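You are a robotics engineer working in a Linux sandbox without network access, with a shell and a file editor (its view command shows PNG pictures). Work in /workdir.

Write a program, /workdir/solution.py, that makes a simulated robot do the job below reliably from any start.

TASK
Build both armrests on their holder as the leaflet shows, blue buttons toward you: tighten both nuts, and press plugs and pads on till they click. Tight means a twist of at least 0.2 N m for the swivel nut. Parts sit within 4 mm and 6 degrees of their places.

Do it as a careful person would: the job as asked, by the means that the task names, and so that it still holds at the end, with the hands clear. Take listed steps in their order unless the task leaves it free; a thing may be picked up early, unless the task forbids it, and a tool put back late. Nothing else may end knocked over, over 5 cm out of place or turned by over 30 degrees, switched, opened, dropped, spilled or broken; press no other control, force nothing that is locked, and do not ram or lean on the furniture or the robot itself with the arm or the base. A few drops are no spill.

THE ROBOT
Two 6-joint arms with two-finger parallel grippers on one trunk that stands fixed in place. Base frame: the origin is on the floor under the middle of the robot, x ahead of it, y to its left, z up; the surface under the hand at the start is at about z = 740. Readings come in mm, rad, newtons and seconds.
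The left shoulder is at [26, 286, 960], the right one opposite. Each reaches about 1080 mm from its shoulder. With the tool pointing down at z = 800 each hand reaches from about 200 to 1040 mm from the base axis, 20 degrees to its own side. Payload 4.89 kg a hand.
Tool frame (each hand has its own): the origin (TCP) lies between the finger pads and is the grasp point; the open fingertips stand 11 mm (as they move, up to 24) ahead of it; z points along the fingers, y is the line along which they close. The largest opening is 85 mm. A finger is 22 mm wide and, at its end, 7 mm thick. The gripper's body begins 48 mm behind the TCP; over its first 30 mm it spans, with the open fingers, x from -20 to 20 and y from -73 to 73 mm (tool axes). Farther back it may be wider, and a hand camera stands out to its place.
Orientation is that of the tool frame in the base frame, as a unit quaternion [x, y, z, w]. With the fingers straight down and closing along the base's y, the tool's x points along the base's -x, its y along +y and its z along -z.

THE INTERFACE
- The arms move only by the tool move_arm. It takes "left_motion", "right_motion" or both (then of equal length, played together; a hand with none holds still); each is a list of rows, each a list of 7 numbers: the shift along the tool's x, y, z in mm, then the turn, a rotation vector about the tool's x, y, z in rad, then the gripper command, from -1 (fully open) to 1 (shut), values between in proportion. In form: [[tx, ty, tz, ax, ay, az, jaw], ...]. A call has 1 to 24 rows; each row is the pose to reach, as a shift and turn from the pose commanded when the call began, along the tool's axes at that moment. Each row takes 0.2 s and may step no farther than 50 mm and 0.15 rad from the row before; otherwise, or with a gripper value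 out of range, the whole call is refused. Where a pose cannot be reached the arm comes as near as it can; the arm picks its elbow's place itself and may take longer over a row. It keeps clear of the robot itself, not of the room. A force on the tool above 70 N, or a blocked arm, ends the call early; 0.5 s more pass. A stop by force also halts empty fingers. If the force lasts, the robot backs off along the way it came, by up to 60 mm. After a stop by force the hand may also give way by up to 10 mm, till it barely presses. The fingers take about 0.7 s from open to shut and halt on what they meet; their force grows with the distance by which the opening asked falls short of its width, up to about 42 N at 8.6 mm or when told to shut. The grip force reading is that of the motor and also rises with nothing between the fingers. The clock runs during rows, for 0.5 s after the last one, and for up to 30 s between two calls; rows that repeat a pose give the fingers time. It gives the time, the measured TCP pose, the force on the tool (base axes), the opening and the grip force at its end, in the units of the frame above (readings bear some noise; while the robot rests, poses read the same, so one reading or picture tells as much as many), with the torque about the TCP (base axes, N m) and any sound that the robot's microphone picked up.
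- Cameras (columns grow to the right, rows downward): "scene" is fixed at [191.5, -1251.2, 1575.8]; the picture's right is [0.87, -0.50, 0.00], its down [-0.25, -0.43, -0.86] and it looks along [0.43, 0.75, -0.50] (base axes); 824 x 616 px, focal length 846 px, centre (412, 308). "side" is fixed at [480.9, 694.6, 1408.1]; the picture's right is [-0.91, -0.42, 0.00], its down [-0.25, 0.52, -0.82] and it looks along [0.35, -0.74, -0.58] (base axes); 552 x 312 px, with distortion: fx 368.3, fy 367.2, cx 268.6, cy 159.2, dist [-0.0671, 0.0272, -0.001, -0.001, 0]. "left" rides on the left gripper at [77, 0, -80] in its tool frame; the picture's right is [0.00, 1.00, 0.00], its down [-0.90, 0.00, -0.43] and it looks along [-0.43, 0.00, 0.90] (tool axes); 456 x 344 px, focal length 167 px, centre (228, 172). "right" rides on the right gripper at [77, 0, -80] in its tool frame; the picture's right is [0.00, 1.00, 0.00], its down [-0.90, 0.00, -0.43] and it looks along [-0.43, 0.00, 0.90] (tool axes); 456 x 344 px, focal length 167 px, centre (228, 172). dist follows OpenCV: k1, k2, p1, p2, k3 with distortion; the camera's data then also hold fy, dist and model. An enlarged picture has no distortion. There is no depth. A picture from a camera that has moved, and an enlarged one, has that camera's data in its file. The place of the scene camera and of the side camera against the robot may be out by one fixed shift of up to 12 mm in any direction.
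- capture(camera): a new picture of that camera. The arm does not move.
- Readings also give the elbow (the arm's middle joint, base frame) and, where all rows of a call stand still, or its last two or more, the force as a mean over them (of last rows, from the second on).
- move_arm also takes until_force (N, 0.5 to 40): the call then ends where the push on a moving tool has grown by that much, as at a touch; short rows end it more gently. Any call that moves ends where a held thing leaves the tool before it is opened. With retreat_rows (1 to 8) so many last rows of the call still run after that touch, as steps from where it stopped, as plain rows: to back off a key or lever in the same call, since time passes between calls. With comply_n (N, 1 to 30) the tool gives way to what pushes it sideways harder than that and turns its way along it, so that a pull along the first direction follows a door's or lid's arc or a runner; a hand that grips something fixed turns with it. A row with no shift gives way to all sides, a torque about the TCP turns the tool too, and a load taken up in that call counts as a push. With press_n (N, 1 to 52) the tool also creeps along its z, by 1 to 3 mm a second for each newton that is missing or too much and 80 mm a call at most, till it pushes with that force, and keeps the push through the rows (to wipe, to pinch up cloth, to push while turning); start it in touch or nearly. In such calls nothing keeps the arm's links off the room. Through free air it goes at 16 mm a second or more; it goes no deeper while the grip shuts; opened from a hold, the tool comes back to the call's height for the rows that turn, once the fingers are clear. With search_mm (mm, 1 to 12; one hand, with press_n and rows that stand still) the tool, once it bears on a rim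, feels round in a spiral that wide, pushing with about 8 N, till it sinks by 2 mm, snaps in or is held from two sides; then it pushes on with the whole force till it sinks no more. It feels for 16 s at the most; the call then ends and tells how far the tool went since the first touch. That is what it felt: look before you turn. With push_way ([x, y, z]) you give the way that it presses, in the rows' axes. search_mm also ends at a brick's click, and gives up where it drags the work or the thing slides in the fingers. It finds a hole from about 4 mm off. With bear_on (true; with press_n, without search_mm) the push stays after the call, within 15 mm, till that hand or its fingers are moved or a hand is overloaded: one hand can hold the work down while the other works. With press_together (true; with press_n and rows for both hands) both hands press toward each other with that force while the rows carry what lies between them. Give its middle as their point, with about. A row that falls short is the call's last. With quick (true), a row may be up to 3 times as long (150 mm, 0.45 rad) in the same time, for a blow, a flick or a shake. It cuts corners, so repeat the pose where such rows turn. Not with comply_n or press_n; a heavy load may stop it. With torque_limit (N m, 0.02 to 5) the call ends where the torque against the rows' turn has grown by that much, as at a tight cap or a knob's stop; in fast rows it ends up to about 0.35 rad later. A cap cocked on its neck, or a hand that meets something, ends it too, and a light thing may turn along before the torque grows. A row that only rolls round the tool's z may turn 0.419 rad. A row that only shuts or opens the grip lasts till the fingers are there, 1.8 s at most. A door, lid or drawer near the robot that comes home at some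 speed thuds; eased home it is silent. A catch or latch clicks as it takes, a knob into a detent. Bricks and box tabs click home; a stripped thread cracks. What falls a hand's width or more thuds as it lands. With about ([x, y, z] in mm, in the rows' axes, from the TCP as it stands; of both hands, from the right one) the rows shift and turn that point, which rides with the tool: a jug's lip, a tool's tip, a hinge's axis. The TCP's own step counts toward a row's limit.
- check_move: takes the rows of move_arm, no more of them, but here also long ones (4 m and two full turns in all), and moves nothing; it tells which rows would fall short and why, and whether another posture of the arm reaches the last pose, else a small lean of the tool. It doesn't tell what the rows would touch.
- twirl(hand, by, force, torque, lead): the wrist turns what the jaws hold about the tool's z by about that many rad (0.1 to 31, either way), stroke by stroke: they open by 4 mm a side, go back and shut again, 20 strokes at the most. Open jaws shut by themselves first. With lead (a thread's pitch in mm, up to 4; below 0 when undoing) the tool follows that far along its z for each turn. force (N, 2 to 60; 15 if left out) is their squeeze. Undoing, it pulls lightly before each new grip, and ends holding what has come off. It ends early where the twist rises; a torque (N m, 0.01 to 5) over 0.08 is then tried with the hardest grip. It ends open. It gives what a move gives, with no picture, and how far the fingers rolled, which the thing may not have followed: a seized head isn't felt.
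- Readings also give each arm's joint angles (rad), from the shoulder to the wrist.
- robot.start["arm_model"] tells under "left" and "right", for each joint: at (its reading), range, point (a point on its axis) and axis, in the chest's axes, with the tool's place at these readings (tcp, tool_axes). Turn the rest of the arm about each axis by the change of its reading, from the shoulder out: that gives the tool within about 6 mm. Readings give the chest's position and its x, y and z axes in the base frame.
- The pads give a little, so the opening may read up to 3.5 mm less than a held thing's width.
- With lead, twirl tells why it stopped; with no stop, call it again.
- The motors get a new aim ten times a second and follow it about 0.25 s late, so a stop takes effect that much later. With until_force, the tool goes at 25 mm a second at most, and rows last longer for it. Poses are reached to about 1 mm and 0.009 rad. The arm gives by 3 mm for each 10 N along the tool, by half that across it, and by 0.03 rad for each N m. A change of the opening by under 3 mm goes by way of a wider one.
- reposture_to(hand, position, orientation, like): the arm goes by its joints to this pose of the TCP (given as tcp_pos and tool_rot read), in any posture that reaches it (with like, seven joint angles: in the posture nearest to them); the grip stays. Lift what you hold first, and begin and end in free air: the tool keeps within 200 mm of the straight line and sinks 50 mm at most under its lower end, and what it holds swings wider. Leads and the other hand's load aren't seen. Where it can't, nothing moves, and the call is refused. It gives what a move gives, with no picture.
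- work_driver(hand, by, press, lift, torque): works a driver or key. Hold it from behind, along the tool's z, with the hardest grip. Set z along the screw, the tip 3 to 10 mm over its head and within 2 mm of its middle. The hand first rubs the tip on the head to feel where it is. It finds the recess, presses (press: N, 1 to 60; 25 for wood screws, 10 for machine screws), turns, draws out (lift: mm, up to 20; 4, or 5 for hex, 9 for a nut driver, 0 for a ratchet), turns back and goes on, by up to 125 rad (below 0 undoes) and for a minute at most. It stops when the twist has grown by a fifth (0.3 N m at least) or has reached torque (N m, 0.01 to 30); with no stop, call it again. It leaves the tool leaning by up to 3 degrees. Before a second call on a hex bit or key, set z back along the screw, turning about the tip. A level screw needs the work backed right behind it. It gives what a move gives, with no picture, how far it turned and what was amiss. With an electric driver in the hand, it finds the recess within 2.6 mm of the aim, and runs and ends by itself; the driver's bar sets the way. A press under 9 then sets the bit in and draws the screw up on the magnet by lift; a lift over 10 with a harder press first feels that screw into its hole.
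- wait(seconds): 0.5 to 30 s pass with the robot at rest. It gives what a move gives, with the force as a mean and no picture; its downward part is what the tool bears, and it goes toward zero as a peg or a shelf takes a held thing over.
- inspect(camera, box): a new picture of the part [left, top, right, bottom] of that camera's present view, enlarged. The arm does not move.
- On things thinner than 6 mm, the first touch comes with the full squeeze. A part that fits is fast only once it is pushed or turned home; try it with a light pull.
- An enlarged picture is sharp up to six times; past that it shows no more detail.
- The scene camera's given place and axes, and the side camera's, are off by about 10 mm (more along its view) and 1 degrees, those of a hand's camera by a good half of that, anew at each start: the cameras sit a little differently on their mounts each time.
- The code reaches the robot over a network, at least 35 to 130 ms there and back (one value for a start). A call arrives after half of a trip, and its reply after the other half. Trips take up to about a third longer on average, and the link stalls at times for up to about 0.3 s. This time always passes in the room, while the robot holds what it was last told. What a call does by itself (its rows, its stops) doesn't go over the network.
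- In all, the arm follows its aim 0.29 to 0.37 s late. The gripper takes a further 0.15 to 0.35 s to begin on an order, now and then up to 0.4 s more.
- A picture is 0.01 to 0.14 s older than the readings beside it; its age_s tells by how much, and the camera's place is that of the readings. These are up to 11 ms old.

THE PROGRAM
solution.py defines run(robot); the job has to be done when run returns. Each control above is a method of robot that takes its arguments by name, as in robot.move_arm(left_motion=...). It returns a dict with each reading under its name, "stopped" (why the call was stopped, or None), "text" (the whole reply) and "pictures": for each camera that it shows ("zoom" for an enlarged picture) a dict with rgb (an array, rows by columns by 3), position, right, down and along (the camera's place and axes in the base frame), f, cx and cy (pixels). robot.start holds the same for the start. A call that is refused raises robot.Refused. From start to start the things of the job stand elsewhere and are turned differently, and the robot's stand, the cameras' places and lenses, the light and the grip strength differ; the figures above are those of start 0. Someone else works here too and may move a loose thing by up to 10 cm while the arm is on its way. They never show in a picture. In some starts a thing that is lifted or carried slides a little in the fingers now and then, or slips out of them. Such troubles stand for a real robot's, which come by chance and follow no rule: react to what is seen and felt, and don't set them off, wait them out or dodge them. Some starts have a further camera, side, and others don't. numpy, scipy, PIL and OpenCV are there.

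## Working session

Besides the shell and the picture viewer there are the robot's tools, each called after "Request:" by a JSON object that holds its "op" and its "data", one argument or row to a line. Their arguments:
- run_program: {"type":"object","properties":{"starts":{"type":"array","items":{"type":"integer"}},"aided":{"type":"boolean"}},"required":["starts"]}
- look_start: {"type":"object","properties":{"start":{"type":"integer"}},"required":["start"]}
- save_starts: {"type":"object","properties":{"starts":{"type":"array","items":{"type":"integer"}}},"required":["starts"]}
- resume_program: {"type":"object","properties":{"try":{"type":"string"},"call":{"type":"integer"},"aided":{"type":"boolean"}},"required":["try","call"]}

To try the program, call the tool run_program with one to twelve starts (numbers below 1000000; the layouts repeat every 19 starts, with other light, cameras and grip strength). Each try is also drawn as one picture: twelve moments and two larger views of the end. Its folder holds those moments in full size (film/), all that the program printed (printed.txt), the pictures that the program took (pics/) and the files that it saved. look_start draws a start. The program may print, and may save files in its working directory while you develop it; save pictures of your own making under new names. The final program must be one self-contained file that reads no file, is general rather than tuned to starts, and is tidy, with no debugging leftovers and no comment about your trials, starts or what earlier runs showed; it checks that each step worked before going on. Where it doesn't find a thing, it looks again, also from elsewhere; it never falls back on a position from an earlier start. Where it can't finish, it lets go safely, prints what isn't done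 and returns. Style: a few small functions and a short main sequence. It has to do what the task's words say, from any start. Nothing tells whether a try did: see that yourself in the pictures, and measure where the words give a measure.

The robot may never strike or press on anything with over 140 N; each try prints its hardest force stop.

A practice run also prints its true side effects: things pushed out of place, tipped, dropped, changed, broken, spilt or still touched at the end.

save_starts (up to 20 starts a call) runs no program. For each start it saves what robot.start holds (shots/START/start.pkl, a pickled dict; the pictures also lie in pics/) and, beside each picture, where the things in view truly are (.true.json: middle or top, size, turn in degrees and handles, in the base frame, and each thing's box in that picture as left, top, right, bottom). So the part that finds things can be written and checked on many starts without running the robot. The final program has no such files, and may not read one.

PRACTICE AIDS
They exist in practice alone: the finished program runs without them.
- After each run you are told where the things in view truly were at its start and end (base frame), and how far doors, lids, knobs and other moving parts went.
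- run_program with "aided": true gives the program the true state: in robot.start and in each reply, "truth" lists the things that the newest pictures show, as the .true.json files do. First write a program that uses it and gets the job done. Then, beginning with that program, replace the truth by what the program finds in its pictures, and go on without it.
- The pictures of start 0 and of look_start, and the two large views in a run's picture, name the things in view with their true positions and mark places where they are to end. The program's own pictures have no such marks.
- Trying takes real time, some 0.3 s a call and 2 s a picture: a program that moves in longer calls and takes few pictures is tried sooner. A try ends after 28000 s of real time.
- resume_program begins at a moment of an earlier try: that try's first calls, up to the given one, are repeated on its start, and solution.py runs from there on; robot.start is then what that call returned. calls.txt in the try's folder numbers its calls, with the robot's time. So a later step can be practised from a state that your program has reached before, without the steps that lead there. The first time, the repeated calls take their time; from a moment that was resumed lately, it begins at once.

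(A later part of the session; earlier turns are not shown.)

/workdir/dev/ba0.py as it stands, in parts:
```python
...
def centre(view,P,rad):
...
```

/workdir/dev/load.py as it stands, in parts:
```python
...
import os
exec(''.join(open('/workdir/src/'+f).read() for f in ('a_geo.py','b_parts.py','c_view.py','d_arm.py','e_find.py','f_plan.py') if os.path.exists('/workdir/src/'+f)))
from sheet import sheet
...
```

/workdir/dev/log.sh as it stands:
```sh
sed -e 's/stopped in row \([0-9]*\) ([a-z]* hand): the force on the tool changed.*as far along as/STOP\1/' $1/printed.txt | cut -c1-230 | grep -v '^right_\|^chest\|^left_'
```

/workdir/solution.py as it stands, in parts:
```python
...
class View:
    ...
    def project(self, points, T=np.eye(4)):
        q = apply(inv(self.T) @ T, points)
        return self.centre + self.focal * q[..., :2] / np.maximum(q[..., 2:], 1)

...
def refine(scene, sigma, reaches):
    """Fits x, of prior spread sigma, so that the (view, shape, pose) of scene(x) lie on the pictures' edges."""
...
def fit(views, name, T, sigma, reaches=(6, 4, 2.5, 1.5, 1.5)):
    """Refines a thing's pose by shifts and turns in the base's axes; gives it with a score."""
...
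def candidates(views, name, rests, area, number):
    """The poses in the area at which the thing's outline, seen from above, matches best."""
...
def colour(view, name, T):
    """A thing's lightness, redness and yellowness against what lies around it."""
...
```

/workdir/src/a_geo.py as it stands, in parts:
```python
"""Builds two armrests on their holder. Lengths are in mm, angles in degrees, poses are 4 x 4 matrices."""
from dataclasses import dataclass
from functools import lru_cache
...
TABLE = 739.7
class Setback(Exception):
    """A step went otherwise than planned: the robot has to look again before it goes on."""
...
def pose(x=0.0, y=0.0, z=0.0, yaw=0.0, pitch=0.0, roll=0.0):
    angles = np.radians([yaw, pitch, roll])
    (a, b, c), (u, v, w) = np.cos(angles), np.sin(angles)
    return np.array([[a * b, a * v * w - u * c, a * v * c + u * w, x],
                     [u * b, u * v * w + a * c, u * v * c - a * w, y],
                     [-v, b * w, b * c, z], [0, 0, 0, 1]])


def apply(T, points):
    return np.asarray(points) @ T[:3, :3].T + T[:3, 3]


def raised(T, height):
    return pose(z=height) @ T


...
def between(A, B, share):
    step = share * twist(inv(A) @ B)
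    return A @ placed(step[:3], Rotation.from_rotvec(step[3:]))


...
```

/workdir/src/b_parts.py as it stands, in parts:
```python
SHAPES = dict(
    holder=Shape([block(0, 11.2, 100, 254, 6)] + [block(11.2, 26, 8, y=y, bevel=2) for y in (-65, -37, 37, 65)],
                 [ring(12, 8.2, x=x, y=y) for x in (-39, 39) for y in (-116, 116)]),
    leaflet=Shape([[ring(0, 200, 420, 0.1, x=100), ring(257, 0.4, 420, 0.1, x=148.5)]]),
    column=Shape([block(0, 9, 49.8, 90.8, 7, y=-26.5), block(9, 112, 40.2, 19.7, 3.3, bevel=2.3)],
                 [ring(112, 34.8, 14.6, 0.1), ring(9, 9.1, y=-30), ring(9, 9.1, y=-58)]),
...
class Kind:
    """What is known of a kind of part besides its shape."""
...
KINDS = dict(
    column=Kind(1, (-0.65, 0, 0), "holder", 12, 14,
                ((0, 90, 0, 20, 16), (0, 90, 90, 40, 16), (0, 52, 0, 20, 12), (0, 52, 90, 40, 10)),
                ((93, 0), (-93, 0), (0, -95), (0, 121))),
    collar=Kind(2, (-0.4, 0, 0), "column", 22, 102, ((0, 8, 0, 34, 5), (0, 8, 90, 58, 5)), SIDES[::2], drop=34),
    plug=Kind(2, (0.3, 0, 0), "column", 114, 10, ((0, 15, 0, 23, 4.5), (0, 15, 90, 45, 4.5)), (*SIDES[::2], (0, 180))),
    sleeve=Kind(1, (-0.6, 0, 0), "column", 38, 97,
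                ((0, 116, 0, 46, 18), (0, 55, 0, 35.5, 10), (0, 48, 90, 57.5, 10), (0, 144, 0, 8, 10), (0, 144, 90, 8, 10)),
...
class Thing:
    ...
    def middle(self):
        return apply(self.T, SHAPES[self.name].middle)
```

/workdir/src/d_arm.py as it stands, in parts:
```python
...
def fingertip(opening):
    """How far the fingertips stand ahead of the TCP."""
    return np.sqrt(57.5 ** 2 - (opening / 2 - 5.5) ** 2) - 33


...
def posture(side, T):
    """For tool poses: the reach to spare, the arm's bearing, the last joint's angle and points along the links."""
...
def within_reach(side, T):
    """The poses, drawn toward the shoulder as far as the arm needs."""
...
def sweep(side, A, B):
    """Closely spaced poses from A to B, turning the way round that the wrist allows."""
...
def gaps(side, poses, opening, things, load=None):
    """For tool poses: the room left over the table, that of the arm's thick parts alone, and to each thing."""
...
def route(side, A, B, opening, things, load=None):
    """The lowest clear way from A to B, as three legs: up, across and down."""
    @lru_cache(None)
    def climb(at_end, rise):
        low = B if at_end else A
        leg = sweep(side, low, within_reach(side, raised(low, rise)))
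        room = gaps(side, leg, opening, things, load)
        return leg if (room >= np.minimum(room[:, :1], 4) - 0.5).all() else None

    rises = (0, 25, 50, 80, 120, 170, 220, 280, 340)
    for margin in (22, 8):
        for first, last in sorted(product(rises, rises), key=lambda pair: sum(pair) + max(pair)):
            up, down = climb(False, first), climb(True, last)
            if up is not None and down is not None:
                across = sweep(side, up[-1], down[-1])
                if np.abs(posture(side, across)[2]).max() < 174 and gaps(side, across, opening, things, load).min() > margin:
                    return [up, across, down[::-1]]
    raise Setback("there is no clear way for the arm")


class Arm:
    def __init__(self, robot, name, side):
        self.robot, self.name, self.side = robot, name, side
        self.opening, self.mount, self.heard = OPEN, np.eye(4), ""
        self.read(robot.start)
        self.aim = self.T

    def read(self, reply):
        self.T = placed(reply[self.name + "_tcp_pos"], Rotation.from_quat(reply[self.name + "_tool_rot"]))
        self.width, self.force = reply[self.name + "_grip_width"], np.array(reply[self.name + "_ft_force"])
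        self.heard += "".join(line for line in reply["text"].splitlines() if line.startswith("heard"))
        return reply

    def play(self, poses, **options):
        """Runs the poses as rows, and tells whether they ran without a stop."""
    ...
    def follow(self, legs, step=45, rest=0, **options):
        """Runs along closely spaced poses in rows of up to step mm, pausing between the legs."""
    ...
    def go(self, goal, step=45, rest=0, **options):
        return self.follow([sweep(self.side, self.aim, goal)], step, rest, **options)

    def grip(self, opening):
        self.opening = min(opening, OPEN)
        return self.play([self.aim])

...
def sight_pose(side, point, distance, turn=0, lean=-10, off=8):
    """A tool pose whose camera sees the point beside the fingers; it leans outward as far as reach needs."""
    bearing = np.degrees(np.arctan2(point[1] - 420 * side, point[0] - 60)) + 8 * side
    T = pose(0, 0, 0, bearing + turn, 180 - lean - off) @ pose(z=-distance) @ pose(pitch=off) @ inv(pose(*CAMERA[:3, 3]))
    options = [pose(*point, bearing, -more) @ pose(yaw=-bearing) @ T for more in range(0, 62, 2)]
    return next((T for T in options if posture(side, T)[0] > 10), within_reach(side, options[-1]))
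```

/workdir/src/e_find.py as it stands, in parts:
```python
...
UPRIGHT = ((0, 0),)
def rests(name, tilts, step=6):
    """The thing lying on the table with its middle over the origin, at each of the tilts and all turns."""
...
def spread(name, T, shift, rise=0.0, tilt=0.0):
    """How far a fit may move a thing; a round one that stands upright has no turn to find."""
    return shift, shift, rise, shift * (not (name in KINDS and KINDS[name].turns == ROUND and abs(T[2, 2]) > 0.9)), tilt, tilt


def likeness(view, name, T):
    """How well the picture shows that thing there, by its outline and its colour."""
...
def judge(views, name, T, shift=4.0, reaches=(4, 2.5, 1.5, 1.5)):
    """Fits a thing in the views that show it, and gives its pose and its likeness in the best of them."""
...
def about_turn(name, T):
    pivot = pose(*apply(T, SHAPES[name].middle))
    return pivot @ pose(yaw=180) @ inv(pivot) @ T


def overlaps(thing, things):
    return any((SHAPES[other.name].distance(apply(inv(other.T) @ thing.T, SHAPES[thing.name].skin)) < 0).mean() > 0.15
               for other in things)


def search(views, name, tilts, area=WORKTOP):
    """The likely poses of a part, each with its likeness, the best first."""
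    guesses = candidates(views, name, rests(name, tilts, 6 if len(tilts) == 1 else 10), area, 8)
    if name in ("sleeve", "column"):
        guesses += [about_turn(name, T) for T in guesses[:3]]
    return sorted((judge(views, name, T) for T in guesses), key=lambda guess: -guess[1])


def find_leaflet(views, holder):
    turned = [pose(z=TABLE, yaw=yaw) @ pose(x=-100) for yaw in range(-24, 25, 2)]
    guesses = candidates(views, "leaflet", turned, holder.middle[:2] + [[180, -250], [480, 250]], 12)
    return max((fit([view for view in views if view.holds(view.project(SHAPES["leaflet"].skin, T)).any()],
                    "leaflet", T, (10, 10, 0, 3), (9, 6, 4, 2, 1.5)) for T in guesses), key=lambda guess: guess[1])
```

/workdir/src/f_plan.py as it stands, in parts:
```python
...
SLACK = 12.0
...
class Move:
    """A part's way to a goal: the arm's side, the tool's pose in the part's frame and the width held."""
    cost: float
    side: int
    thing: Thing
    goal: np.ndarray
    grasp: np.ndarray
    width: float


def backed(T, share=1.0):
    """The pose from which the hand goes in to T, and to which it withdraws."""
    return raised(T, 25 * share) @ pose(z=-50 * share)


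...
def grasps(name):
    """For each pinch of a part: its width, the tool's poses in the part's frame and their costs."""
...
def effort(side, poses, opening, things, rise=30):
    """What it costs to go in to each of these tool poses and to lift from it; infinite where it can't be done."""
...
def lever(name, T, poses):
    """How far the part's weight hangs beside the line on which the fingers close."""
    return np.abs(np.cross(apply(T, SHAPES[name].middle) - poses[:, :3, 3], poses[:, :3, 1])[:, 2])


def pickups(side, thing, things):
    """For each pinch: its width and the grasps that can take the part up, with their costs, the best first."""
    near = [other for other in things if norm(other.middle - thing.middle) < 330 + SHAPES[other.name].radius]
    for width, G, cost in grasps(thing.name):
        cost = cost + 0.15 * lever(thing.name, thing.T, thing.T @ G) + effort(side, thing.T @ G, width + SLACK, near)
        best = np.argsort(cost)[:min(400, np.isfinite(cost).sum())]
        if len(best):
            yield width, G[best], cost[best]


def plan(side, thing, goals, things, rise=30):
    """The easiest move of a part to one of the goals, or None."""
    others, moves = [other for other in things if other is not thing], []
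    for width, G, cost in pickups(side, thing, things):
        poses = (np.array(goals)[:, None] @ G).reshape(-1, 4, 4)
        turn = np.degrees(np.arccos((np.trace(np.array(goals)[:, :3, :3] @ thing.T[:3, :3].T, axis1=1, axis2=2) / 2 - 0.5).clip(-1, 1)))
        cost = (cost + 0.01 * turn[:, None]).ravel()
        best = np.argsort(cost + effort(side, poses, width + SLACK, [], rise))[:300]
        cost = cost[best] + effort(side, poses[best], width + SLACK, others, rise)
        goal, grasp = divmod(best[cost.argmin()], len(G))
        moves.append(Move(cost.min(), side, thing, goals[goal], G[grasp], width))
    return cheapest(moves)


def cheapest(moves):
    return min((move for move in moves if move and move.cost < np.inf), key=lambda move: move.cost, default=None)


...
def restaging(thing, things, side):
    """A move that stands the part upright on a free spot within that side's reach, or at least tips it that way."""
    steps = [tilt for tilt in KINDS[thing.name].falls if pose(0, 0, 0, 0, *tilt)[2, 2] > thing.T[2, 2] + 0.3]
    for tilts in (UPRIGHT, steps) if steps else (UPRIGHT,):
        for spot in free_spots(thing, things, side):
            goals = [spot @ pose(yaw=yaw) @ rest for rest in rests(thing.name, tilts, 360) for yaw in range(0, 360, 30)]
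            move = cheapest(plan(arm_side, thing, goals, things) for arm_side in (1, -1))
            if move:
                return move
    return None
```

```bash
cd /workdir; bash dev/log.sh runs/014_start19 | grep -v 'open at\|carried\|^[0-9.]* grip' | cut -c1-150 | head -70; ls runs; sed -n 1,5p runs/014_start19/calls.txt | cut -c1-200
```

```text
cal [ 4.4  2.4  3.8  0.2 -0.5  0.2 -0.1  0.  -0.5  0.1] 0.53 [ 799.9 -160.   739.2]
  fit column  [-1.1 -0.   0.   0.6  0.   0. ] 0.52 [1021.  -591.1  739.7  -35.4    0.     0. ]
  fit column held [-0.3  0.8  0.3  0.2 -0.2  0. ] 0.44 [ 799.7 -255.2  787.4 -179.9   -0.5   -0. ]
41.8 over err [ 0.4 -0.5  0.1 -0.1 -0.3  0.2] F [ 0.1 -0.9 -2.9] Q [-0.06, -0.07, 0.01] w 20.1 22.5  
44.6 in err [  0.7  -0.8 -12.8  -0.    0.1   0. ] F [ 0.3 -0.6 -2.1] Q [-0.03, 0.0, 0.03] w 20.1 22.7 STOP9 t 
  fit column seated [-0.   0.2  0.5  0.3  0.   0. ] 0.46 [ 800.1 -255.2  751.7 -179.6    0.     0. ]
  fit collar  [1.1 0.1 0.  0.3 0.  0. ] 0.34 [ 745.1 -409.3  739.7  -21.7    0.     0. ]
  fit collar held [-0.  -0.6 -0.9 -0.4 -0.1  0.2] 0.43 [ 799.8 -254.7  881.1    0.5   -0.5   -0. ]
63.0 over err [-0.6  0.4  0.   0.1  0.2 -0.3] F [-0.2 -0.2  0.8] Q [-0.01, 0.0, 0.03] w 34.2 22.8  
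67.5 in err [ -0.2   0.3 -68.8   0.1  -0.1   0.3] F [-0.3 -0.1 -0.3] Q [0.01, -0.03, -0.01] w 34.2 23.2  
  fit collar  [ 0.5  0.5 -3.8  1.4  0.   0. ] 0.26 [ 800.5 -254.5  756.9    1.5    0.     0. ]
  fit plug  [ 0.3  0.3  0.  -0.2  0.   0. ] 0.38 [ 708.4 -128.5  739.7   23.8    0.     0. ]
  fit plug held [ 0.7 -0.7 -1.1  0.2  0.3  0.1] 0.44 [ 799.9 -257.   883.6    0.4    0.4   -0.1]
86.9 over err [-0.1 -0.6 -0.5 -0.1 -0.1  0.1] F [ 0.  -0.3  0.2] Q [-0.05, 0.03, 0.01] w 22.9 23.1  
88.6 press err [  0.2  -0.1 -10.2  -0.1  -0.2   0.1] F [-4.9 -1.7 21.3] Q [0.01, 0.16, -0.01] w 22.9 22.3  ['heard: snap']
  fit plug seated [ 0.7 -0.2 -0.3  0.4  0.   0. ] 0.34 [ 800.8 -255.2  853.5    0.5    0.     0. ]
  fit sleeve  [ 0.3 -0.4  0.  -0.3  0.   0. ] 0.56 [ 856.  -696.   739.7  143.7    0.     0. ]
  fit sleeve held [ 0.6  0.6  0.1 -0.3  0.2  0.8] 0.49 [ 801.2 -255.5  898.9   -0.3    0.2    0.7]
115.2 over err [ 0.5  0.  -0.2 -0.1  0.3  0.1] F [ 0.4  0.3 -1.7] Q [-0.01, 0.0, 0.0] w 45.7 22.3  
117.3 in err [  0.   -0.4 -14.4  -0.1   0.2   0.1] F [ 0.  -0.3 -2.2] Q [0.0, -0.03, -0.03] w 45.7 23.2  
122.0 in err [  0.8  -0.3 -97.5  -0.2  -0.1   0. ] F [-0.5 -0.1  0.2] Q [0.05, 0.09, -0.02] w 45.7 22.8 STOP17  
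123.6 in err [  0.7  -0.2 -97.5   0.2  -0.2   0. ] F [0.3 0.6 1. ] Q [0.06, 0.01, -0.04] w 45.7 22.7 STOP3 t 
125.2 in err [  0.3  -0.3 -97.5   0.2  -0.1   0.1] F [0.6 0.4 1.6] Q [0.03, 0.02, -0.02] w 45.7 22.9 STOP3 t 
  fit sleeve seated [ 1.2 -0.6 -1.5  0.4  0.   0. ] 0.56 [ 801.2 -255.8  776.3    0.9    0.     0. ]
  fit latch  [ 0.1 -0.2  0.   0.3  0.   0. ] 0.33 [ 929.1 -498.2  739.7   20.3    0.     0. ]
  fit latch held [ 3.2 -0.6 -4.2  0.3 -0.6  0.2] 0.39 [ 766.3 -257.4  913.3    1.3   -0.4    0.3]
146.8 over err [ 0.2 -0.7 -0.6 -0.1 -0.1 -0. ] F [-0.5 -0.8  0.2] Q [-0.02, 0.0, 0.02] w 16.0 22.6  
149.6 in err [  1.5   0.4 -13.1  -0.1  -0.1   0.1] F [ 0.1 -0.4  0.2] Q [-0.03, -0.04, -0.01] w 16.0 22.9 STOP9 t 
  fit latch  [-1.8  0.8  3.4 -0.5  0.   0. ] 0.39 [ 762.  -255.5  891.     0.4    0.     0. ]
  fit disc  [0.7 0.4 0.  0.  0.  0. ] 0.48 [ 839.7 -463.6  739.7    0.     0.     0. ]
  fit disc held [ 1.1 -0.9 -0.8 -0.  -0.4 -0.1] 0.53 [ 800.1 -254.6  957.1    0.1   -0.5   -0.2]
170.5 over err [-0.4 -0.  -0.7 -0.2 -0.   0. ] F [ 0.5 -0.2 -0.1] Q [-0.03, -0.02, -0.01] w 39.6 22.7  
174.7 in err [  0.1  -0.7 -37.9  -0.2  -0.2   0. ] F [-0.4  0.7  7.3] Q [-0.05, 0.09, -0.02] w 39.6 23.0  
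  fit disc seated [-0.6 -0.5  3.2  0.   0.   0. ] 0.55 [ 800.6 -256.3  901.8    0.9    0.     0. ]
  fit plate  [ 0.4  0.2  0.  -0.4  0.   0. ] 0.37 [ 895.3 -369.7  739.7   12.6    0.     0. ]
  fit plate held [ 0.4 -0.5 -1.1 -0.1  0.3  0.2] 0.56 [ 801.  -254.3  960.1    0.6    0.4    0.4]
194.5 over err [ 0.2 -0.  -0.8  0.2 -0.1  0. ] F [-1.4  0.1 -0.4] Q [0.03, -0.03, 0.0] w 48.1 22.7  
198.7 in err [ -0.1   0.4 -28.9   0.2  -0.1   0. ] F [ 0.1 -0.2  0. ] Q [0.0, 0.06, -0.02] w 48.1 23.2 STOP17  
  fit plate seated [-0.3  0.2  2.5  0.5  0.   0. ] 0.56 [ 800.9 -255.6  909.     1.3    0.     0. ]
  fit spacer  [0.9 0.6 0.  0.  0.  0. ] 0.37 [ 682.9 -309.4  739.7    0.     0.     0. ]
  fit spacer held [ 0.6 -0.2 -0.7 -0.   0.6 -0.1] 0.5 [ 800.4 -257.   957.9    0.5    0.7    0.5]
218.2 over err [ 0.1 -0.5 -0.1  0.2  0.   0. ] F [-0.4 -0.3 -0.1] Q [0.0, -0.04, 0.02] w 22.1 23.3  
221.7 in err [ -0.2  -0.6 -19.3   0.2   0.    0. ] F [0.  0.1 0.8] Q [-0.01, 0.01, -0.03] w 22.1 22.8 STOP13  
  fit spacer  [-0.6 -0.8  2.6  0.   0.   0. ] 0.34 [ 800.7 -256.6  918.8    0.9    0.     0. ]
  fit nut  [-0.  -0.1  0.   0.   0.   0. ] 0.35 [ 761.8 -333.5  739.7    0.     0.     0. ]
  fit nut held [-2.5  0.4  3.  -0.   0.5 -0.5] 0.12 [ 800.5 -244.8  957.5    0.9   -0.3    1.1]
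242.8 over err [ 0.4  0.9  2.6 -0.1 -0.  -0.5] F [-0.6  1.7  6.8] Q [0.08, 0.05, 0.0] w 24.8 22.7  ['stops so far: 2, the hardest at 94 N']
244.5 in err [ 0.7  0.5  3.9  0.1 -0.3 -0.4] F [ 0.2 -0.5  0.7] Q [0.04, 0.0, 0.01] w 24.8 23.1 STOP5 t ['stops so far: 2, the hardest at 94 N']
266.0 twirl err [-0.5  0.4  0.8 29.7  1.4  0.2] F [-0.9 -0.3 -0.7] Q [0.02, 0.0, -0.02] w 0.2 18.3 the grip shut on nothing ['heard: thud', 'stops so 
88]
heard: thud
stops so far: 2, the hardest at 94 N
fingers rolled: 2.618
strokes: 2
stopped: the grip shut on nothing ['stopped', 'text', 't', 'left_tcp_pos', 'left_tool_rot', 'left_ft_force', 'left_mean force', 'left_ft_torque', 'lef
  fit nut  [ 2.7  2.7 -9.3  0.   0.   0. ] 0.14 [ 803.9 -253.1  915.     0.9    0.     0. ]
  fit pad  [ 1.5 -0.3  0.  -0.3  0.   0. ] 0.31 [ 911.8 -179.5  739.7  -67.8    0.     0. ]
  fit pad held [-0.5  0.2  3.2  0.3  0.6  0.1] 0.37 [ 800.  -255.9  956.3    1.7    0.3    0.3]
289.3 over err [ 0.1  0.2  4.8 -0.1  0.2  0.2] F [ 0.3 -1.1 11. ] Q [0.04, 0.3, 0.0] w 58.2 23.0  ['stops so far: 2, the hardest at 94 N']
291.2 in err [ 0.9 -1.2  4.6 -0.1 -0.5 -0.1] F [ 0.4 -1.   1.2] Q [0.01, -0.05, 0.01] w 58.2 22.7 STOP7 t ['stops so far: 2, the hardest at 94 N']
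293.0 press err [ 1.9 -0.9  0.6  0.3 -1.3 -0.1] F [ 0.4 -1.6 21.9] Q [-0.01, -0.23, -0.03] w 58.2 23.1  ['stops so far: 2, the hardest at 94 N']
  fit pad  [ 1.2 -2.  14.3 -0.2  7.7 -0.8] 0.43 [ 802.2 -257.6  933.3    1.2    7.7   -0.8]
002_start0
003_start0
005_start0
006_start0
007_start0
008_start0
009_start0
010_start0
011_start19
011_start38
012_start57
012_start58
012_start59
012_start60
012_start61
012_start62
012_start63
012_start64
012_start65
012_start66
013_start67
013_start68
013_start69
013_start70
013_start71
013_start72
013_start73
013_start74
013_start75
014_start19
014_start38
014_start76
014_start95
015_start19
016_start19
017_start19
1 3.0 s move_arm
2 5.7 s move_arm
3 5.8 s inspect
4 9.7 s move_arm
5 9.8 s inspect
```

```bash
cd /workdir; python - <<'EOF'
import re
p='src/d_arm.py'; s=open(p).read()
old=s[s.index("    rises = (0, 25, 50"):s.index("class Arm:")]
new='''    rises = (0, 25, 50, 80, 120, 170, 220, 280, 340)
    for margin, gain in ((22, 99), (8, 3)):
        for first, last in sorted(product(rises, rises), key=lambda pair: sum(pair) + max(pair)):
            up, down = climb(False, first), climb(True, last)
            if up is not None and down is not None:
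                across = sweep(side, up[-1], down[-1])
                room, gained = gaps(side, across, opening, things, load), gain * np.arange(len(across))
                if (room > np.minimum(room[:, :1] + gained - 0.5, room[:, -1:] + gained[::-1] - 0.5).clip(None, margin)).all():
                    return [up, across, down[::-1]]
    return None


'''
s=s.replace(old,new).replace('as three legs: up, across and down."""','as three legs: up, across and down; or None."""')
open(p,'w').write(s)
p='src/b_parts.py'; s=open(p).read()
s=s.replace('sleeve=Kind(1, (-0.6, 0, 0), "column"','sleeve=Kind(1, (-0.6, 0, 0), "plug"')
open(p,'w').write(s)
p='src/f_plan.py'; s=open(p).read()
s=s.replace('''    grasp: np.ndarray
    width: float
''','''    grasp: np.ndarray
    width: float

    def way(self, start, end, things):
        """The route of the tool while it holds the part, or None."""
        load = apply(inv(self.grasp), SHAPES[self.thing.name].skin)
        return route(self.side, start, end, self.width, [other for other in things if other is not self.thing], load)
''')
s=s.replace('''    return cheapest(moves)


def cheapest(moves):
    return min((move for move in moves if move and move.cost < np.inf), key=lambda move: move.cost, default=None)
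''','''    moves = sorted((move for move in moves if move.cost < np.inf), key=lambda move: move.cost)
    return next((move for move in moves if move.way(thing.T @ move.grasp, raised(move.goal, rise) @ move.grasp, things)), None)
''')
old=s[s.index("def plan("):s.index("        poses = (np.array(goals)")]
new='''def plan(thing, goals, things, rise=20):
    """The easiest move of a part, by either arm, to one of the goals, coming down from that high; or None."""
    others, moves = [other for other in things if other is not thing], []
    for side, width, G, cost in pickups(thing, things):
'''
s=s.replace(old,new)
old=s[s.index("def pickups("):s.index("def plan(")]
new='''def pickups(thing, things):
    """For each arm and pinch: the side, the width and the best grasps that take the part up, with their costs."""
    near = [other for other in things if norm(other.middle - thing.middle) < 330 + SHAPES[other.name].radius]
    for side, (width, G, cost) in product((1, -1), grasps(thing.name)):
        cost = cost + 0.15 * lever(thing.name, thing.T, thing.T @ G) + effort(side, thing.T @ G, width + SLACK, near)
        best = np.argsort(cost)[:min(400, np.isfinite(cost).sum())]
        if len(best):
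            yield side, width, G[best], cost[best]


'''
s=s.replace(old,new)
s=s.replace("move = cheapest(plan(arm_side, thing, goals, things) for arm_side in (1, -1))","move = plan(thing, goals, things)")
open(p,'w').write(s)
EOF
cat > src/g_bench.py <<'EOF'


# ---------------------------------------------------------------- looking about

SPOTS = [np.array([x, y, TABLE]) for k, y in enumerate(range(-620, 441, 265)) for x in (540, 780, 1020)[::(-1) ** k]]
SEARCH_ORDER = "pad", "sleeve", "column", "plate", "collar", "disc", "nut", "spacer", "latch", "plug"


class Bench:
    """The two arms, and what is known of the things on the table."""

    def __init__(self, robot):
        self.arms = {1: Arm(robot, "left", 1), -1: Arm(robot, "right", -1)}
        self.fixed, self.loose, self.built = {}, [], {}
        self.vetted, self.fastened = set(), set()

    def things(self):
        return [*self.fixed.values(), *self.loose, *self.built.values()]

    def missing(self):
        return [name for name in SEARCH_ORDER if sum(thing.name == name for thing in self.things()) < 2]

    def nearest_arm(self, point):
        return self.arms[1 if point[1] > 0 else -1]

    def seat(self, name, side):
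        """A part's place in the armrest of that side, lined up with its base as that was last seen."""
        kind, holder = KINDS[name], self.fixed["holder"].T
        base = inv(holder) @ self.built[kind.base, side].T if (kind.base, side) in self.built else pose(y=95 * side)
        yaw = np.degrees(np.arctan(base[1, 0] / base[0, 0])) + 180 * (name == "column" and side < 0)
        return holder @ pose(*base[:2, 3], kind.height, yaw) @ pose(x=kind.ahead)


def drive(bench, arm, goal):
    legs = route(arm.side, arm.aim, goal, arm.opening, bench.things())
    if not (legs and arm.follow(legs, rest=2)):
        raise Setback("the arm's way is not clear")


def park(bench, arm):
    goal = pose(420, 500 * arm.side, 1080, 0, 180)
    if norm(arm.aim[:3, 3] - goal[:3, 3]) > 10:
        drive(bench, arm, goal)


def travel(bench, arm, goal, opening=None):
    """Takes an empty hand to the goal, once the other arm has made room."""
    park(bench, bench.arms[-arm.side])
    if opening is not None:
        arm.opening = min(arm.opening, opening)
    drive(bench, arm, goal)
    if opening is not None and opening > arm.opening:
        arm.grip(opening)


def look(bench, arm, point, distance, radius, angles=((0, -10),)):
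    """Views of the point from each (turn, lean) at which the hand has room."""
    views = []
    for angle in angles:
        goal = sight_pose(arm.side, point, distance, *angle)
        if gaps(arm.side, goal[None], arm.opening, bench.things()).min() > 15:
            travel(bench, arm, goal)
            views.append(arm.view(point, radius))
    return views


def calibrate(bench, arm, T):
    """Fits the camera's mount and the holder's pose together; gives that pose and a score."""
    views = look(bench, arm, T[:3, 3], 340, 140, ((0, 30, 5), (80, 0, 15), (0, -20, 15), (-80, 0, 10)))

    def scene(x):
        for view in views:
            view.T = view.given @ pose(*x[:6])
        return [(view, SHAPES["holder"], T @ pose(*x[6:])) for view in views]

    x, score = refine(scene, (4, 4, 4, 1, 1, 1, 10, 10, 0.3, 3), (14, 9, 6, 4, 2.5, 1.5, 1.5))
    arm.mount = pose(*x[:6])
    return T @ pose(x[6], x[7], 0, x[9]), score


def find_holder(bench):
    """Finds the holder and calibrates both hand cameras on it."""
    turned = [pose(z=TABLE, yaw=yaw) for yaw in range(-90, 90, 5)]
    for x, y in ((800, -50), (800, 50), (750, -250), (750, 200), (600, -50)):
        arm = bench.nearest_arm((x, y))
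        view, = look(bench, arm, np.array([x, y, TABLE]), 520, 220)
        guesses = [fit([view], "holder", T, (5, 5, 0, 3), (4, 3, 2, 1.5))
                   for T in candidates([view], "holder", turned, np.array([[x - 200.0, y - 250], [x + 200, y + 250]]), 5)]
        T, _ = max(guesses, key=lambda guess: guess[1] * (colour(view, "holder", guess[0])[2] > 0.06))
        T, score = calibrate(bench, arm, T)
        if score > 0.3:
            other, score = calibrate(bench, bench.arms[-arm.side], T)
            if score > 0.3:
                bench.fixed["holder"] = Thing("holder", between(T, other, 0.5))
                return
    raise Setback("the holder is not to be found")


def survey(bench, spots):
    return [view for spot in spots for view in look(bench, bench.nearest_arm(spot), spot, 480, 200)]


def explain(views, things):
    for view, thing in product(views, things):
        view.explain(thing)


def examine(bench, name, point, floors=(0, 11.2)):
    """Looks from three sides for a part that lies near the point in any way; gives it, or None."""
    radius = SHAPES[name].radius
    views = look(bench, bench.nearest_arm(point), point, 300 + radius, 55 + radius, ((0, -10), (70, 20), (-70, 20)))
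    explain(views, bench.things())
    area = point[:2] + np.array([[-45, -45], [45, 45]])

    def rated(T, rise=0.0, tilt=0.0):
        T, _ = fit(views, name, T, spread(name, T, 4, rise, tilt), (8, 5, 3, 2, 1.5, 1.5))
        return np.mean([likeness(view, name, T) for view in views]) - 0.04 * bool(tilt), T

    guesses = [T for tilt, floor in product(UPRIGHT + KINDS[name].falls, floors) if views
               for T in candidates(views, name, [raised(T, floor) for T in rests(name, [tilt])], area, 1)]
    guesses += [about_turn(name, T) for T in guesses if name in ("sleeve", "column")]
    guesses = sorted(map(rated, guesses), key=lambda guess: -guess[0])[:3]
    score, T = max(guesses + [rated(T, 8, 10) for _, T in guesses], key=lambda guess: guess[0], default=(0, None))
    return Thing(name, T) if score > 0.24 else None


def take_stock(bench, views, untouched=False):
    """Brings the knowledge of the table up to date; parts that nothing has touched yet stand upright."""
    for thing in list(bench.loose):
        if any(view.holds(view.project(SHAPES[thing.name].skin, thing.T)).all() for view in views):
            thing.T, score = judge(views, thing.name, thing.T)
            if score < 0.2:
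                bench.loose.remove(thing)
    explain(views, bench.things())
    if "leaflet" not in bench.fixed:
        T, score = find_leaflet(views, bench.fixed["holder"])
        if score > 0.25:
            bench.fixed["leaflet"] = Thing("leaflet", T)
            explain(views, [bench.fixed["leaflet"]])
    for name in bench.missing():
        for T, score in search(views, name, UPRIGHT if untouched else UPRIGHT + KINDS[name].falls)[:4]:
            thing = Thing(name, T)
            if name in bench.missing() and score > (0.28 if untouched else 0.2) and not overlaps(thing, bench.things()):
                thing = thing if untouched else examine(bench, name, thing.middle)
                if thing:
                    bench.loose.append(thing)
                    explain(views, [thing])


def look_again(bench, point):
    """Looks over the table round the point, then farther and from elsewhere as long as a part is missing."""
    near = sorted(SPOTS, key=lambda spot: norm(spot - point))[:3]
    between_spots = [spot - [120, 130, 0] for spot in SPOTS] + [spot + [0, 130, 0] for spot in SPOTS[-3:]]
    for spots in ([np.r_[point[:2], TABLE], *near], SPOTS, between_spots):
        take_stock(bench, survey(bench, spots))
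        if not bench.missing():
            return
EOF
cat > src/h_job.py <<'EOF'


# ---------------------------------------------------------------- handling parts

PECKS = [[(0, 0), (0, 0), (1.5, 0), (-1.5, 0)], [(0, 0), (0, 1.5), (0, -1.5), (2.5, 0), (-2.5, 0)],
         [(0, 0), (1.6, 1.6), (-1.6, 1.6), (-1.6, -1.6), (1.6, -1.6)]]
CLICKING = "plug", "pad"


def close_view(arm, name, T):
    return arm.view(apply(T, SHAPES[name].middle), max(45, 1.1 * SHAPES[name].radius + 12))


def lower(arm, goal, step, force):
    """Goes down to the goal or till the tool touches, and gives the height that is left."""
    arm.go(raised(goal, -2), step, until_force=force)
    return arm.T[2, 3] - goal[2, 3]


def line_up(arm, goal, point):
    """Repeats a move till the point, given in the tool's frame, is right over its aim."""
    for _ in range(5):
        if not arm.go(goal, 10) or norm((apply(arm.T, point) - apply(goal, point))[:2]) < 0.6:
            return


def holds(arm, move):
    return arm.opening == 0 and -5 < arm.width - move.width < 3


def check_hold(arm, move):
    if not holds(arm, move):
        raise Setback(f"the {move.thing.name} is not in the fingers")


def withdraw(arm, opening):
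    arm.grip(opening)
    arm.go(within_reach(arm.side, backed(arm.aim)), 20)


def take(bench, move):
    """Looks closely at the part, and grips it."""
    arm, thing = bench.arms[move.side], move.thing
    travel(bench, arm, backed(thing.T @ move.grasp), move.width + SLACK)
    T, score = judge([close_view(arm, thing.name, thing.T)], thing.name, thing.T, 5, (16, 10, 6, 4, 2.5, 1.5, 1.5))
    if score < 0.18:
        bench.loose.remove(thing)
        raise Setback(f"the {thing.name} is not where it was")
    thing.T, goal = T, T @ move.grasp
    if gaps(arm.side, sweep(arm.side, arm.aim, goal), arm.opening, bench.things()).min() < -1.5:
        raise Setback(f"the hand has no room at the {thing.name}")
    arm.go(backed(goal, 0.4), 10, until_force=8)
    if not arm.go(goal, 3, until_force=8) and norm(arm.T[:3, 3] - goal[:3, 3]) > 3.5:
        raise Setback(f"the hand met something over the {thing.name}")
    grasp = inv(T) @ arm.T
    move.grasp = grasp @ pose(y=(inv(grasp) @ move.grasp)[1, 3])
    arm.grip(0)
    check_hold(arm, move)


def carry(bench, move, goal):
    """Takes the held part to that pose."""
    arm = bench.arms[move.side]
    legs = move.way(arm.aim, goal @ move.grasp, bench.things())
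    arrived = legs and arm.follow(legs, 25, rest=2)
    check_hold(arm, move)
    if not arrived:
        raise Setback(f"the way of the {move.thing.name} is not clear")


def measure_grasp(arm, move):
    """Finds how the part sits in the fingers; it may have slid along them or swung between them."""
    name, held = move.thing.name, inv(move.grasp)
    view = close_view(arm, name, arm.T @ held)

    def rated(start, sigma, handicap):
        x, score = refine(lambda x: [(view, SHAPES[name], arm.T @ pose(*x) @ start @ held)], sigma, (10, 6, 4, 2.5, 1.5, 1.5))
        return score - handicap, pose(*x) @ start @ held

    guesses = [rated(pose(), (1.5, 1, 1.5, 0.7, 1, 0.7), 0)]
    guesses += [rated(pose(x, 0, z, 0, swing), (4, 1, 4, 1, 6, 1), 0.03)
                for x, z, swing in ((0, 0, 0), (5, 0, 0), (-5, 0, 0), (0, 5, 0), (0, 0, 9), (0, 0, -9))]
    move.grasp = inv(max(guesses, key=lambda guess: guess[0])[1])


def set_down(bench, move, goal):
    arm = bench.arms[move.side]
    carry(bench, move, raised(goal, 20))
    measure_grasp(arm, move)
    arm.go(raised(goal, 8) @ move.grasp, 10)
    height = lower(arm, goal @ move.grasp, 2, 5)
    check_hold(arm, move)
    if height > 4:
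        raise Setback(f"something lies under the {move.thing.name}")
    withdraw(arm, move.width + SLACK)
    move.thing.T = goal


@contextmanager
def holding(bench, move):
    """Grips a part for what follows; after a setback it goes back to where it was, or counts as lost."""
    arm = bench.arms[move.side]
    try:
        take(bench, move)
        yield arm
    except Setback:
        if holds(arm, move):
            with suppress(Setback):
                set_down(bench, move, move.thing.T)
        if holds(arm, move):
            lower(arm, raised(arm.aim, TABLE - move.grasp[2, 3].clip(-5, 0) - arm.aim[2, 3]), 4, 6)
        if arm.opening == 0 and move.thing in bench.loose:
            bench.loose.remove(move.thing)
        withdraw(arm, max(arm.width, move.width) + SLACK * (arm.opening == 0))
        raise


def restage(bench, move):
    with holding(bench, move):
        set_down(bench, move, move.goal)


def press(arm, force):
    """Presses straight down, and tells whether something clicked."""
    arm.play([arm.aim] * 8, press_n=force, push_way=(-arm.aim[2, :3]).tolist())
    return "snap" in arm.heard or "click" in arm.heard


def enter(arm, move, goal):
    """Brings the held part down on what is to take it, and tells whether it went on."""
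    kind, tool = KINDS[move.thing.name], goal @ move.grasp
    mouth = kind.entry - kind.drop
    line_up(arm, raised(tool, mouth + 4), inv(move.grasp)[:3, 3])
    height = lower(arm, raised(tool, max(mouth - 6, 0)), 1.5, 5) + max(mouth - 6, 0)
    if move.thing.name == "plug":
        press(arm, 25)
        height = arm.T[2, 3] - tool[2, 3]
    check_hold(arm, move)
    if height > mouth - 3:
        arm.go(raised(arm.aim, mouth + 4 - height), 10)
    return height <= mouth - 3


def slide_home(arm, move, goal):
    """Lowers a part that has gone on all the way, easing it where it sticks."""
    for turn in (0, 0, 1.5, -1.5, 3, -3):
        tool = goal @ pose(yaw=turn) @ move.grasp
        if arm.T[2, 3] - tool[2, 3] < 1.5 or lower(arm, tool, 4, 10) < 3:
            return True
        check_hold(arm, move)
        goal = pose(*(arm.T @ inv(move.grasp) - goal)[:2, 3].clip(-1, 1)) @ goal
    return False


def square_up(bench, arm, T):
    """Turns the held top of an armrest back within its play, till it is square with the holder."""
    local, axis = inv(bench.fixed["holder"].T) @ T, pose(*T[:3, 3])
    arm.go(axis @ pose(yaw=-np.degrees(np.arctan(local[1, 0] / local[0, 0]))) @ inv(axis) @ arm.aim, torque_limit=0.8)


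def put_on(bench, move, side):
    """Takes a part to its seat, feels it on, and lets it go there."""
    name, kind = move.thing.name, KINDS[move.thing.name]
    over = raised(move.goal, kind.entry - kind.drop + 20)
    with holding(bench, move) as arm:
        for pecks in PECKS:
            carry(bench, move, over)
            measure_grasp(arm, move)
            arm.go(over @ move.grasp, 10)
            arm.heard = ""
            goal = next((goal for goal in (pose(*peck) @ move.goal for peck in pecks) if enter(arm, move, goal)), None)
            if goal is not None and (name in CLICKING or slide_home(arm, move, goal)):
                break
        else:
            raise Setback(f"the {name} does not go on")
        if name in CLICKING and any("snap" in arm.heard or press(arm, force) for force in (20, 30)):
            bench.fastened.add(move.thing)
        if name == "pad":
            square_up(bench, arm, move.goal)
        move.thing.T = raised(move.goal, -kind.drop)
        bench.loose.remove(move.thing)
        bench.built[name, side] = move.thing
        withdraw(arm, move.width + SLACK)


# ---------------------------------------------------------------- the job

def plan_step(bench, thing, side, things):
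    kind = KINDS[thing.name]
    seat = raised(bench.seat(thing.name, side), kind.drop)
    return plan(thing, [seat @ pose(yaw=360 * k / kind.turns) for k in range(kind.turns)], things, kind.entry - kind.drop + 20)


def make_room(bench, name):
    """Moves parts for later steps aside if the growing armrests would box them in."""
    order, holder = list(KINDS), bench.fixed["holder"]
    for thing in sorted(bench.loose, key=lambda thing: order.index(thing.name)):
        step = order.index(thing.name)
        if step > order.index(name) and thing not in bench.vetted and norm(thing.middle - holder.middle) < 330:
            twin = max((other for other in bench.loose if other.name == thing.name), key=lambda other: other.middle[1])
            side = 1 if thing is twin else -1
            future = [*bench.fixed.values(), *(other for other in bench.loose if order.index(other.name) >= step)]
            future += [Thing(part, bench.seat(part, s)) for s in (1, -1) for part in order[:step + (s != side)]]
            move = plan_step(bench, thing, side, future)
            if not move or move.cost > 22:
                aside = restaging(thing, bench.things(), side)
                if aside and (not move or aside.cost < move.cost):
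                    restage(bench, aside)
                elif not move:
                    continue
            bench.vetted.add(thing)


def next_move(bench, name, side):
    """The move that takes a part of that name to its seat; what hinders it is set aside first."""
    for _ in range(4):
        parts = sorted((thing for thing in bench.loose if thing.name == name), key=lambda thing: -side * thing.middle[1])
        if not parts:
            raise Setback(f"no {name} is in sight")
        move = plan_step(bench, parts[0], side, bench.things())
        if move:
            return move
        nearest = sorted(bench.loose, key=lambda thing: norm(thing.middle - parts[0].middle))[:3]
        move = next(filter(None, (restaging(thing, bench.things(), side) for thing in nearest)), None)
        if move:
            restage(bench, move)
    raise Setback(f"the hands can't get at the {name}")


def from_on_top(side, point):
    """The tool's pose that points straight down at the point, with the wrist in the middle of its range."""
    T = pose(*point, 0, 180)
    return pose(*point, posture(side, T)[1], 180)


def press_home(bench, thing, side):
    arm = bench.arms[side]
    goal = from_on_top(side, thing.middle + [0, 0, SHAPES[thing.name].half[2] + fingertip(0)])
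    travel(bench, arm, raised(goal, 30), 0)
    arm.heard = ""
    height = lower(arm, goal, 2, 5)
    clicked = press(arm, 35)
    withdraw(arm, 20)
    if not clicked and height > 1.5:
        raise Setback(f"the {thing.name} does not click")


def tighten(bench, thing, side):
    arm = bench.arms[side]
    goal = from_on_top(side, thing.T[:3, 3] + [0, 0, 3.5 + fingertip(25.5)])
    travel(bench, arm, raised(goal, 30), 40)
    line_up(arm, raised(goal, 12), np.zeros(3))
    lower(arm, raised(goal, 2), 3, 8)
    for _ in range(6):
        stopped = arm.read(arm.robot.twirl(hand=arm.name, by=31, torque=0.35, lead=1.25))["stopped"]
        arm.aim = arm.T
        if stopped:
            break
    withdraw(arm, 42)
    if "rose to the torque" not in (stopped or ""):
        raise Setback("the nut is not tight yet")
    thing.T = raised(bench.seat("nut", side), -6.5)


def inspect(bench, name, side):
    """Checks that a part sits in its place, and measures what the next part is lined up with."""
    order, thing = list(KINDS), bench.built[name, side]
    base = bench.built[KINDS[order[min(order.index(name) + 1, 9)]].base, side]
    big = max(thing, base, key=lambda part: SHAPES[part.name].radius)
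    radius = SHAPES[big.name].radius
    views = look(bench, bench.arms[side], big.middle, 200 + radius, max(45, radius + 10), ((60, 20), (-60, 20)))
    if not views:
        raise Setback("the armrest can't be looked at")
    T, score = fit(views, name, thing.T, spread(name, thing.T, 3, 3), (10, 6, 4, 2.5, 1.5, 1.5))
    if score < 0.15 or norm(T[:3, 3] - thing.T[:3, 3]) > 4:
        del bench.built[name, side]
        bench.loose += filter(None, [examine(bench, name, thing.middle, (KINDS[name].height,))])
        raise Setback(f"the {name} is not in its place")
    base.T, _ = fit(views, base.name, base.T, spread(base.name, base.T, 4), (10, 6, 4, 2.5, 1.5, 1.5))


def build(bench, name, side):
    """One step of the leaflet for one armrest; it takes up again where a setback left it."""
    if (name, side) not in bench.built:
        make_room(bench, name)
        put_on(bench, next_move(bench, name, side), side)
    inspect(bench, name, side)
    thing = bench.built[name, side]
    if name in (*CLICKING, "nut") and thing not in bench.fastened:
        (tighten if name == "nut" else press_home)(bench, thing, side)
        bench.fastened.add(thing)
        inspect(bench, name, side)


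def persist(bench, name, side):
    for attempt in range(8):
        try:
            if attempt:
                look_again(bench, max(bench.arms.values(), key=lambda arm: abs(arm.T[2, 3] - 1080)).T[:3, 3])
            return build(bench, name, side)
        except Setback as setback:
            print(f"Looking again: {setback}.")
    raise Setback(f"the {name} has failed too often")


def run(robot):
    bench = Bench(robot)
    steps = [(name, side) for name in KINDS for side in (-1, 1)]
    try:
        find_holder(bench)
        take_stock(bench, survey(bench, SPOTS), untouched=True)
        while steps:
            persist(bench, *steps[0])
            steps.pop(0)
    except Setback as setback:
        print(f"Stopped: {setback}. Not done:", ", ".join(f"{bench.arms[side].name} {name}" for name, side in steps))
    for arm in bench.arms.values():
        with suppress(Setback):
            park(bench, arm)
EOF
sed -i 's/^from dataclasses import dataclass/from contextlib import contextmanager, suppress\nfrom dataclasses import dataclass/' src/a_geo.py
cat > src/z_log.py <<'EOF'


import pickle, time, traceback, builtins
np.set_printoptions(precision=1,suppress=True,linewidth=200)
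OUT=[]; NOW=[0.0,0]; LOG=open('log.txt','w'); BENCH=[]; SHORT=[]
def log(*a): builtins.print(f'{NOW[0]:.0f}#{NOW[1]}',*a,file=LOG,flush=True)
def print(*a): log('!!',*a); SHORT.append(f'{NOW[0]:.0f} '+' '.join(map(str,a))[:150])
def six(T): return np.r_[T[:3,3],Rotation.from_matrix(T[:3,:3]).as_euler('ZYX',degrees=True)]
_view,_read=Arm.view,Arm.read
def _v(self,point,radius):
    v=_view(self,point,radius); NOW[1]+=1; v.n=len(OUT)
    OUT.append(dict(arm=self.name,tag=traceback.extract_stack(limit=4)[0].name,t=NOW[0],rgb=v.rgb,position=v.given[:3,3],right=v.given[:3,0],down=v.given[:3,1],along=v.given[:3,2],f=v.focal,cx=v.centre[0]+.5,cy=v.centre[1]+.5,mount=self.mount,tool=self.T,width=self.width,fits=[]))
    return v
def _r(self,r):
    NOW[0]=r['t']; NOW[1]+=hasattr(self,'aim'); _read(self,r); self.r=r
    extra=[l for l in r['text'].split('\n') if l.startswith(('heard','fingers'))]
    st=r.get('stopped') or ''
    if extra or (st and 'as much as was asked' not in st): log('   ',self.name,self.T[:3,3],'w',self.width,st[:170],extra,r.get('stops so far',''))
    return r
Arm.view,Arm.read=_v,_r
def wrap(name,before=None,after=None):
    f=globals()[name]
    def g(*a,**k):
        b=before(*a,**k) if before else None
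        r=f(*a,**k)
        if after: after(r,b,*a,**k)
        return r
    globals()[name]=g
def lean(T): return round(np.degrees(np.arccos(-T[2,2].clip(-1,1))))
def mv(m): return f'{m.thing.name} arm{m.side} cost {m.cost:.0f} w{m.width} L{lean(m.thing.T@m.grasp)}/{lean(m.goal@m.grasp)} from {six(m.thing.T)} to {six(m.goal)[:4]}'
def note(views,name,T):
    for v in views: OUT[v.n]['fits']=[f for f in OUT[v.n]['fits'] if f[0]!=name][-5:]+[(name,T)]
def caller(): return [s.name for s in traceback.extract_stack(limit=6) if s.name not in('g','caller','<lambda>')]
wrap('calibrate',after=lambda r,b,bench,arm,T:(BENCH.append(bench),log('cal',arm.name,six(r[0])[:4],round(r[1],2),six(arm.mount))))
wrap('build',lambda bench,n,s:log('==',n,s,f'cpu {time.process_time():.0f}'))
wrap('put_on',lambda bench,m,s:log('put_on',mv(m)))
wrap('restage',lambda bench,m:log('restage',mv(m)))
wrap('take',after=lambda r,b,bench,m:log('  took w',bench.arms[m.side].width,bench.arms[m.side].r[bench.arms[m.side].name+'_finger_force']))
wrap('judge',after=lambda r,b,views,name,T,*a:(note(views,name,r[0]),log('  close',views[0].n,six(inv(T)@r[0])[:4],round(r[1],2))) if a else None)
wrap('fit',after=lambda r,b,views,name,T,*a:(note(views,name,r[0]),log('  seen',views[0].n,name,six(inv(T)@r[0])[:4],round(r[1],2),six(r[0])[:4])) if 'inspect' in caller()[-1:] else None)
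wrap('measure_grasp',lambda arm,m:m.grasp,lambda r,b,arm,m:(OUT[-1]['fits'].append((m.thing.name,arm.T@inv(m.grasp))),log('  held',len(OUT)-1,six(inv(m.grasp)@b))))
wrap('enter',after=lambda r,b,arm,m,goal:log('  enter',r,(goal-m.goal)[:2,3],'at',six(pose(*-m.goal[:3,3])@arm.T@inv(m.grasp)@inv(m.goal)@pose(*m.goal[:3,3])),'F',arm.force))
wrap('lower',after=lambda r,b,arm,goal,*a:log('    lower',round(r,1),(arm.T-goal)[:2,3],'F',arm.force,'stop' if arm.r['stopped'] else ''))
wrap('press',after=lambda r,b,arm,f:log('    press',f,r,arm.T[:3,3],'F',arm.force))
wrap('square_up',lambda b,arm,T:arm.T,lambda r,b,bench,arm,T:log('  square',six(arm.T@inv(b))[3:],arm.r[arm.name+'_ft_torque']))
wrap('examine',after=lambda r,b,bench,name,point,*a:log('  examine',len(OUT)-3,name,point,r and six(r.T)))
wrap('take_stock',after=lambda r,b,bench,views,**k:log('stock',views and views[0].n,len(views),'missing',bench.missing(),list(bench.fixed)))
_run=run
def run(robot):
    try: _run(robot)
    except Exception: log(traceback.format_exc()); SHORT.append(traceback.format_exc()[-600:])
    finally:
        log('end',f'cpu {time.process_time():.0f}')
        pickle.dump(OUT,open('views.pkl','wb')); builtins.print('\n'.join(SHORT[-6:]))
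EOF
cat > mk.sh <<'EOF'
cd /workdir/src; cat [a-h]_*.py > ../final.py; cat ../final.py z_log.py > ../solution.py; python -m pyflakes ../final.py 2>/dev/null; python -c "import ast;ast.parse(open('/workdir/solution.py').read())"; wc -l ../final.py
EOF
bash mk.sh
sed -i "s/'f_plan.py')/'f_plan.py','g_bench.py','h_job.py')/" dev/load.py
cat > dev/plan2.py <<'EOF'
exec(open('/workdir/dev/load.py').read())
def desc(m):
    a,b=m.thing.T@m.grasp,m.goal@m.grasp
    return f"{m.thing.name[:4]}{m.cost:.0f}(w{m.width:.0f} L{np.degrees(np.arccos(-a[2,2])):.0f}/{np.degrees(np.arccos(-b[2,2].clip(-1,1))):.0f})"
def restage(bench,m):
    global line
    line+=' >'+desc(m)+str(m.goal[:2,3].round()); m.thing.T=m.goal
def mkbench(lay):
    things=[Thing(n,T) for n,T in pickle.load(open(f'/workdir/dev/found{lay}.pkl','rb'))]; things[0].T[2,3]=TABLE
    b=Bench.__new__(Bench); b.fixed={t.name:t for t in things[:2]}; b.loose=things[2:]; b.built={}; b.vetted=set(); return b
if __name__=='__main__':
  for lay in map(int,sys.argv[1:]):
    t0=time.process_time(); b=mkbench(lay); line=''
    for name in KINDS:
        for side in (-1,1):
            make_room(b,name)
            try: m=next_move(b,name,side); th=m.thing
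            except Setback: line+=f' NONE {name}{side}'; th=[t for t in b.loose if t.name==name][0]; m=None
            if m and (m.cost>20 or m.width==8): line+=' '+desc(m)
            if m and m.side!=side: line+=' x'+name[:3]
            b.loose.remove(th); th.T=b.seat(name,side); b.built[name,side]=th
    print(lay,line,f'{time.process_time()-t0:.0f}s',flush=True)
EOF
export OMP_NUM_THREADS=1 OPENBLAS_NUM_THREADS=1; (timeout 560 python dev/plan2.py 0 1 2 3 4 5 6 7 8 9 > /tmp/p1.txt 2>&1 &) ; timeout 560 python dev/plan2.py 10 11 12 13 14 15 16 17 18 > /tmp/p2.txt 2>&1; cat /tmp/p1.txt /tmp/p2.txt
```

```text
1170 ../final.py
0  >plat29(w48 L20/20)[575.  75.] >pad6(w58 L0/0)[ 550. -200.] >pad5(w58 L0/0)[625. 375.] colu21(w40 L20/20) slee20(w8 L0/0) xlat xdis xpla 138s
1  >pad11(w58 L0/0)[525. 475.] >pad11(w58 L0/0)[ 675. -500.] xlat 101s
10  >latc21(w16 L0/0)[575. 175.] >pad5(w58 L0/0)[525. 475.] plug21(w23 L30/30) xlat xspa 120s
11  >latc16(w16 L5/5)[ 775. -325.] >spac6(w22 L0/0)[ 650. -175.] >pad9(w58 L5/5)[625. 325.] >slee24(w8 L20/20)[ 850. -450.] slee39(w8 L60/60) >pad5(w58 L0/0)[525. 225.] >pad5(w58 L0/0)[525. 225.] >pad5(w58 L0/0)[525. 225.] >pad5(w58 L0/0)[525. 225.] NONE pad-1 165s
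```

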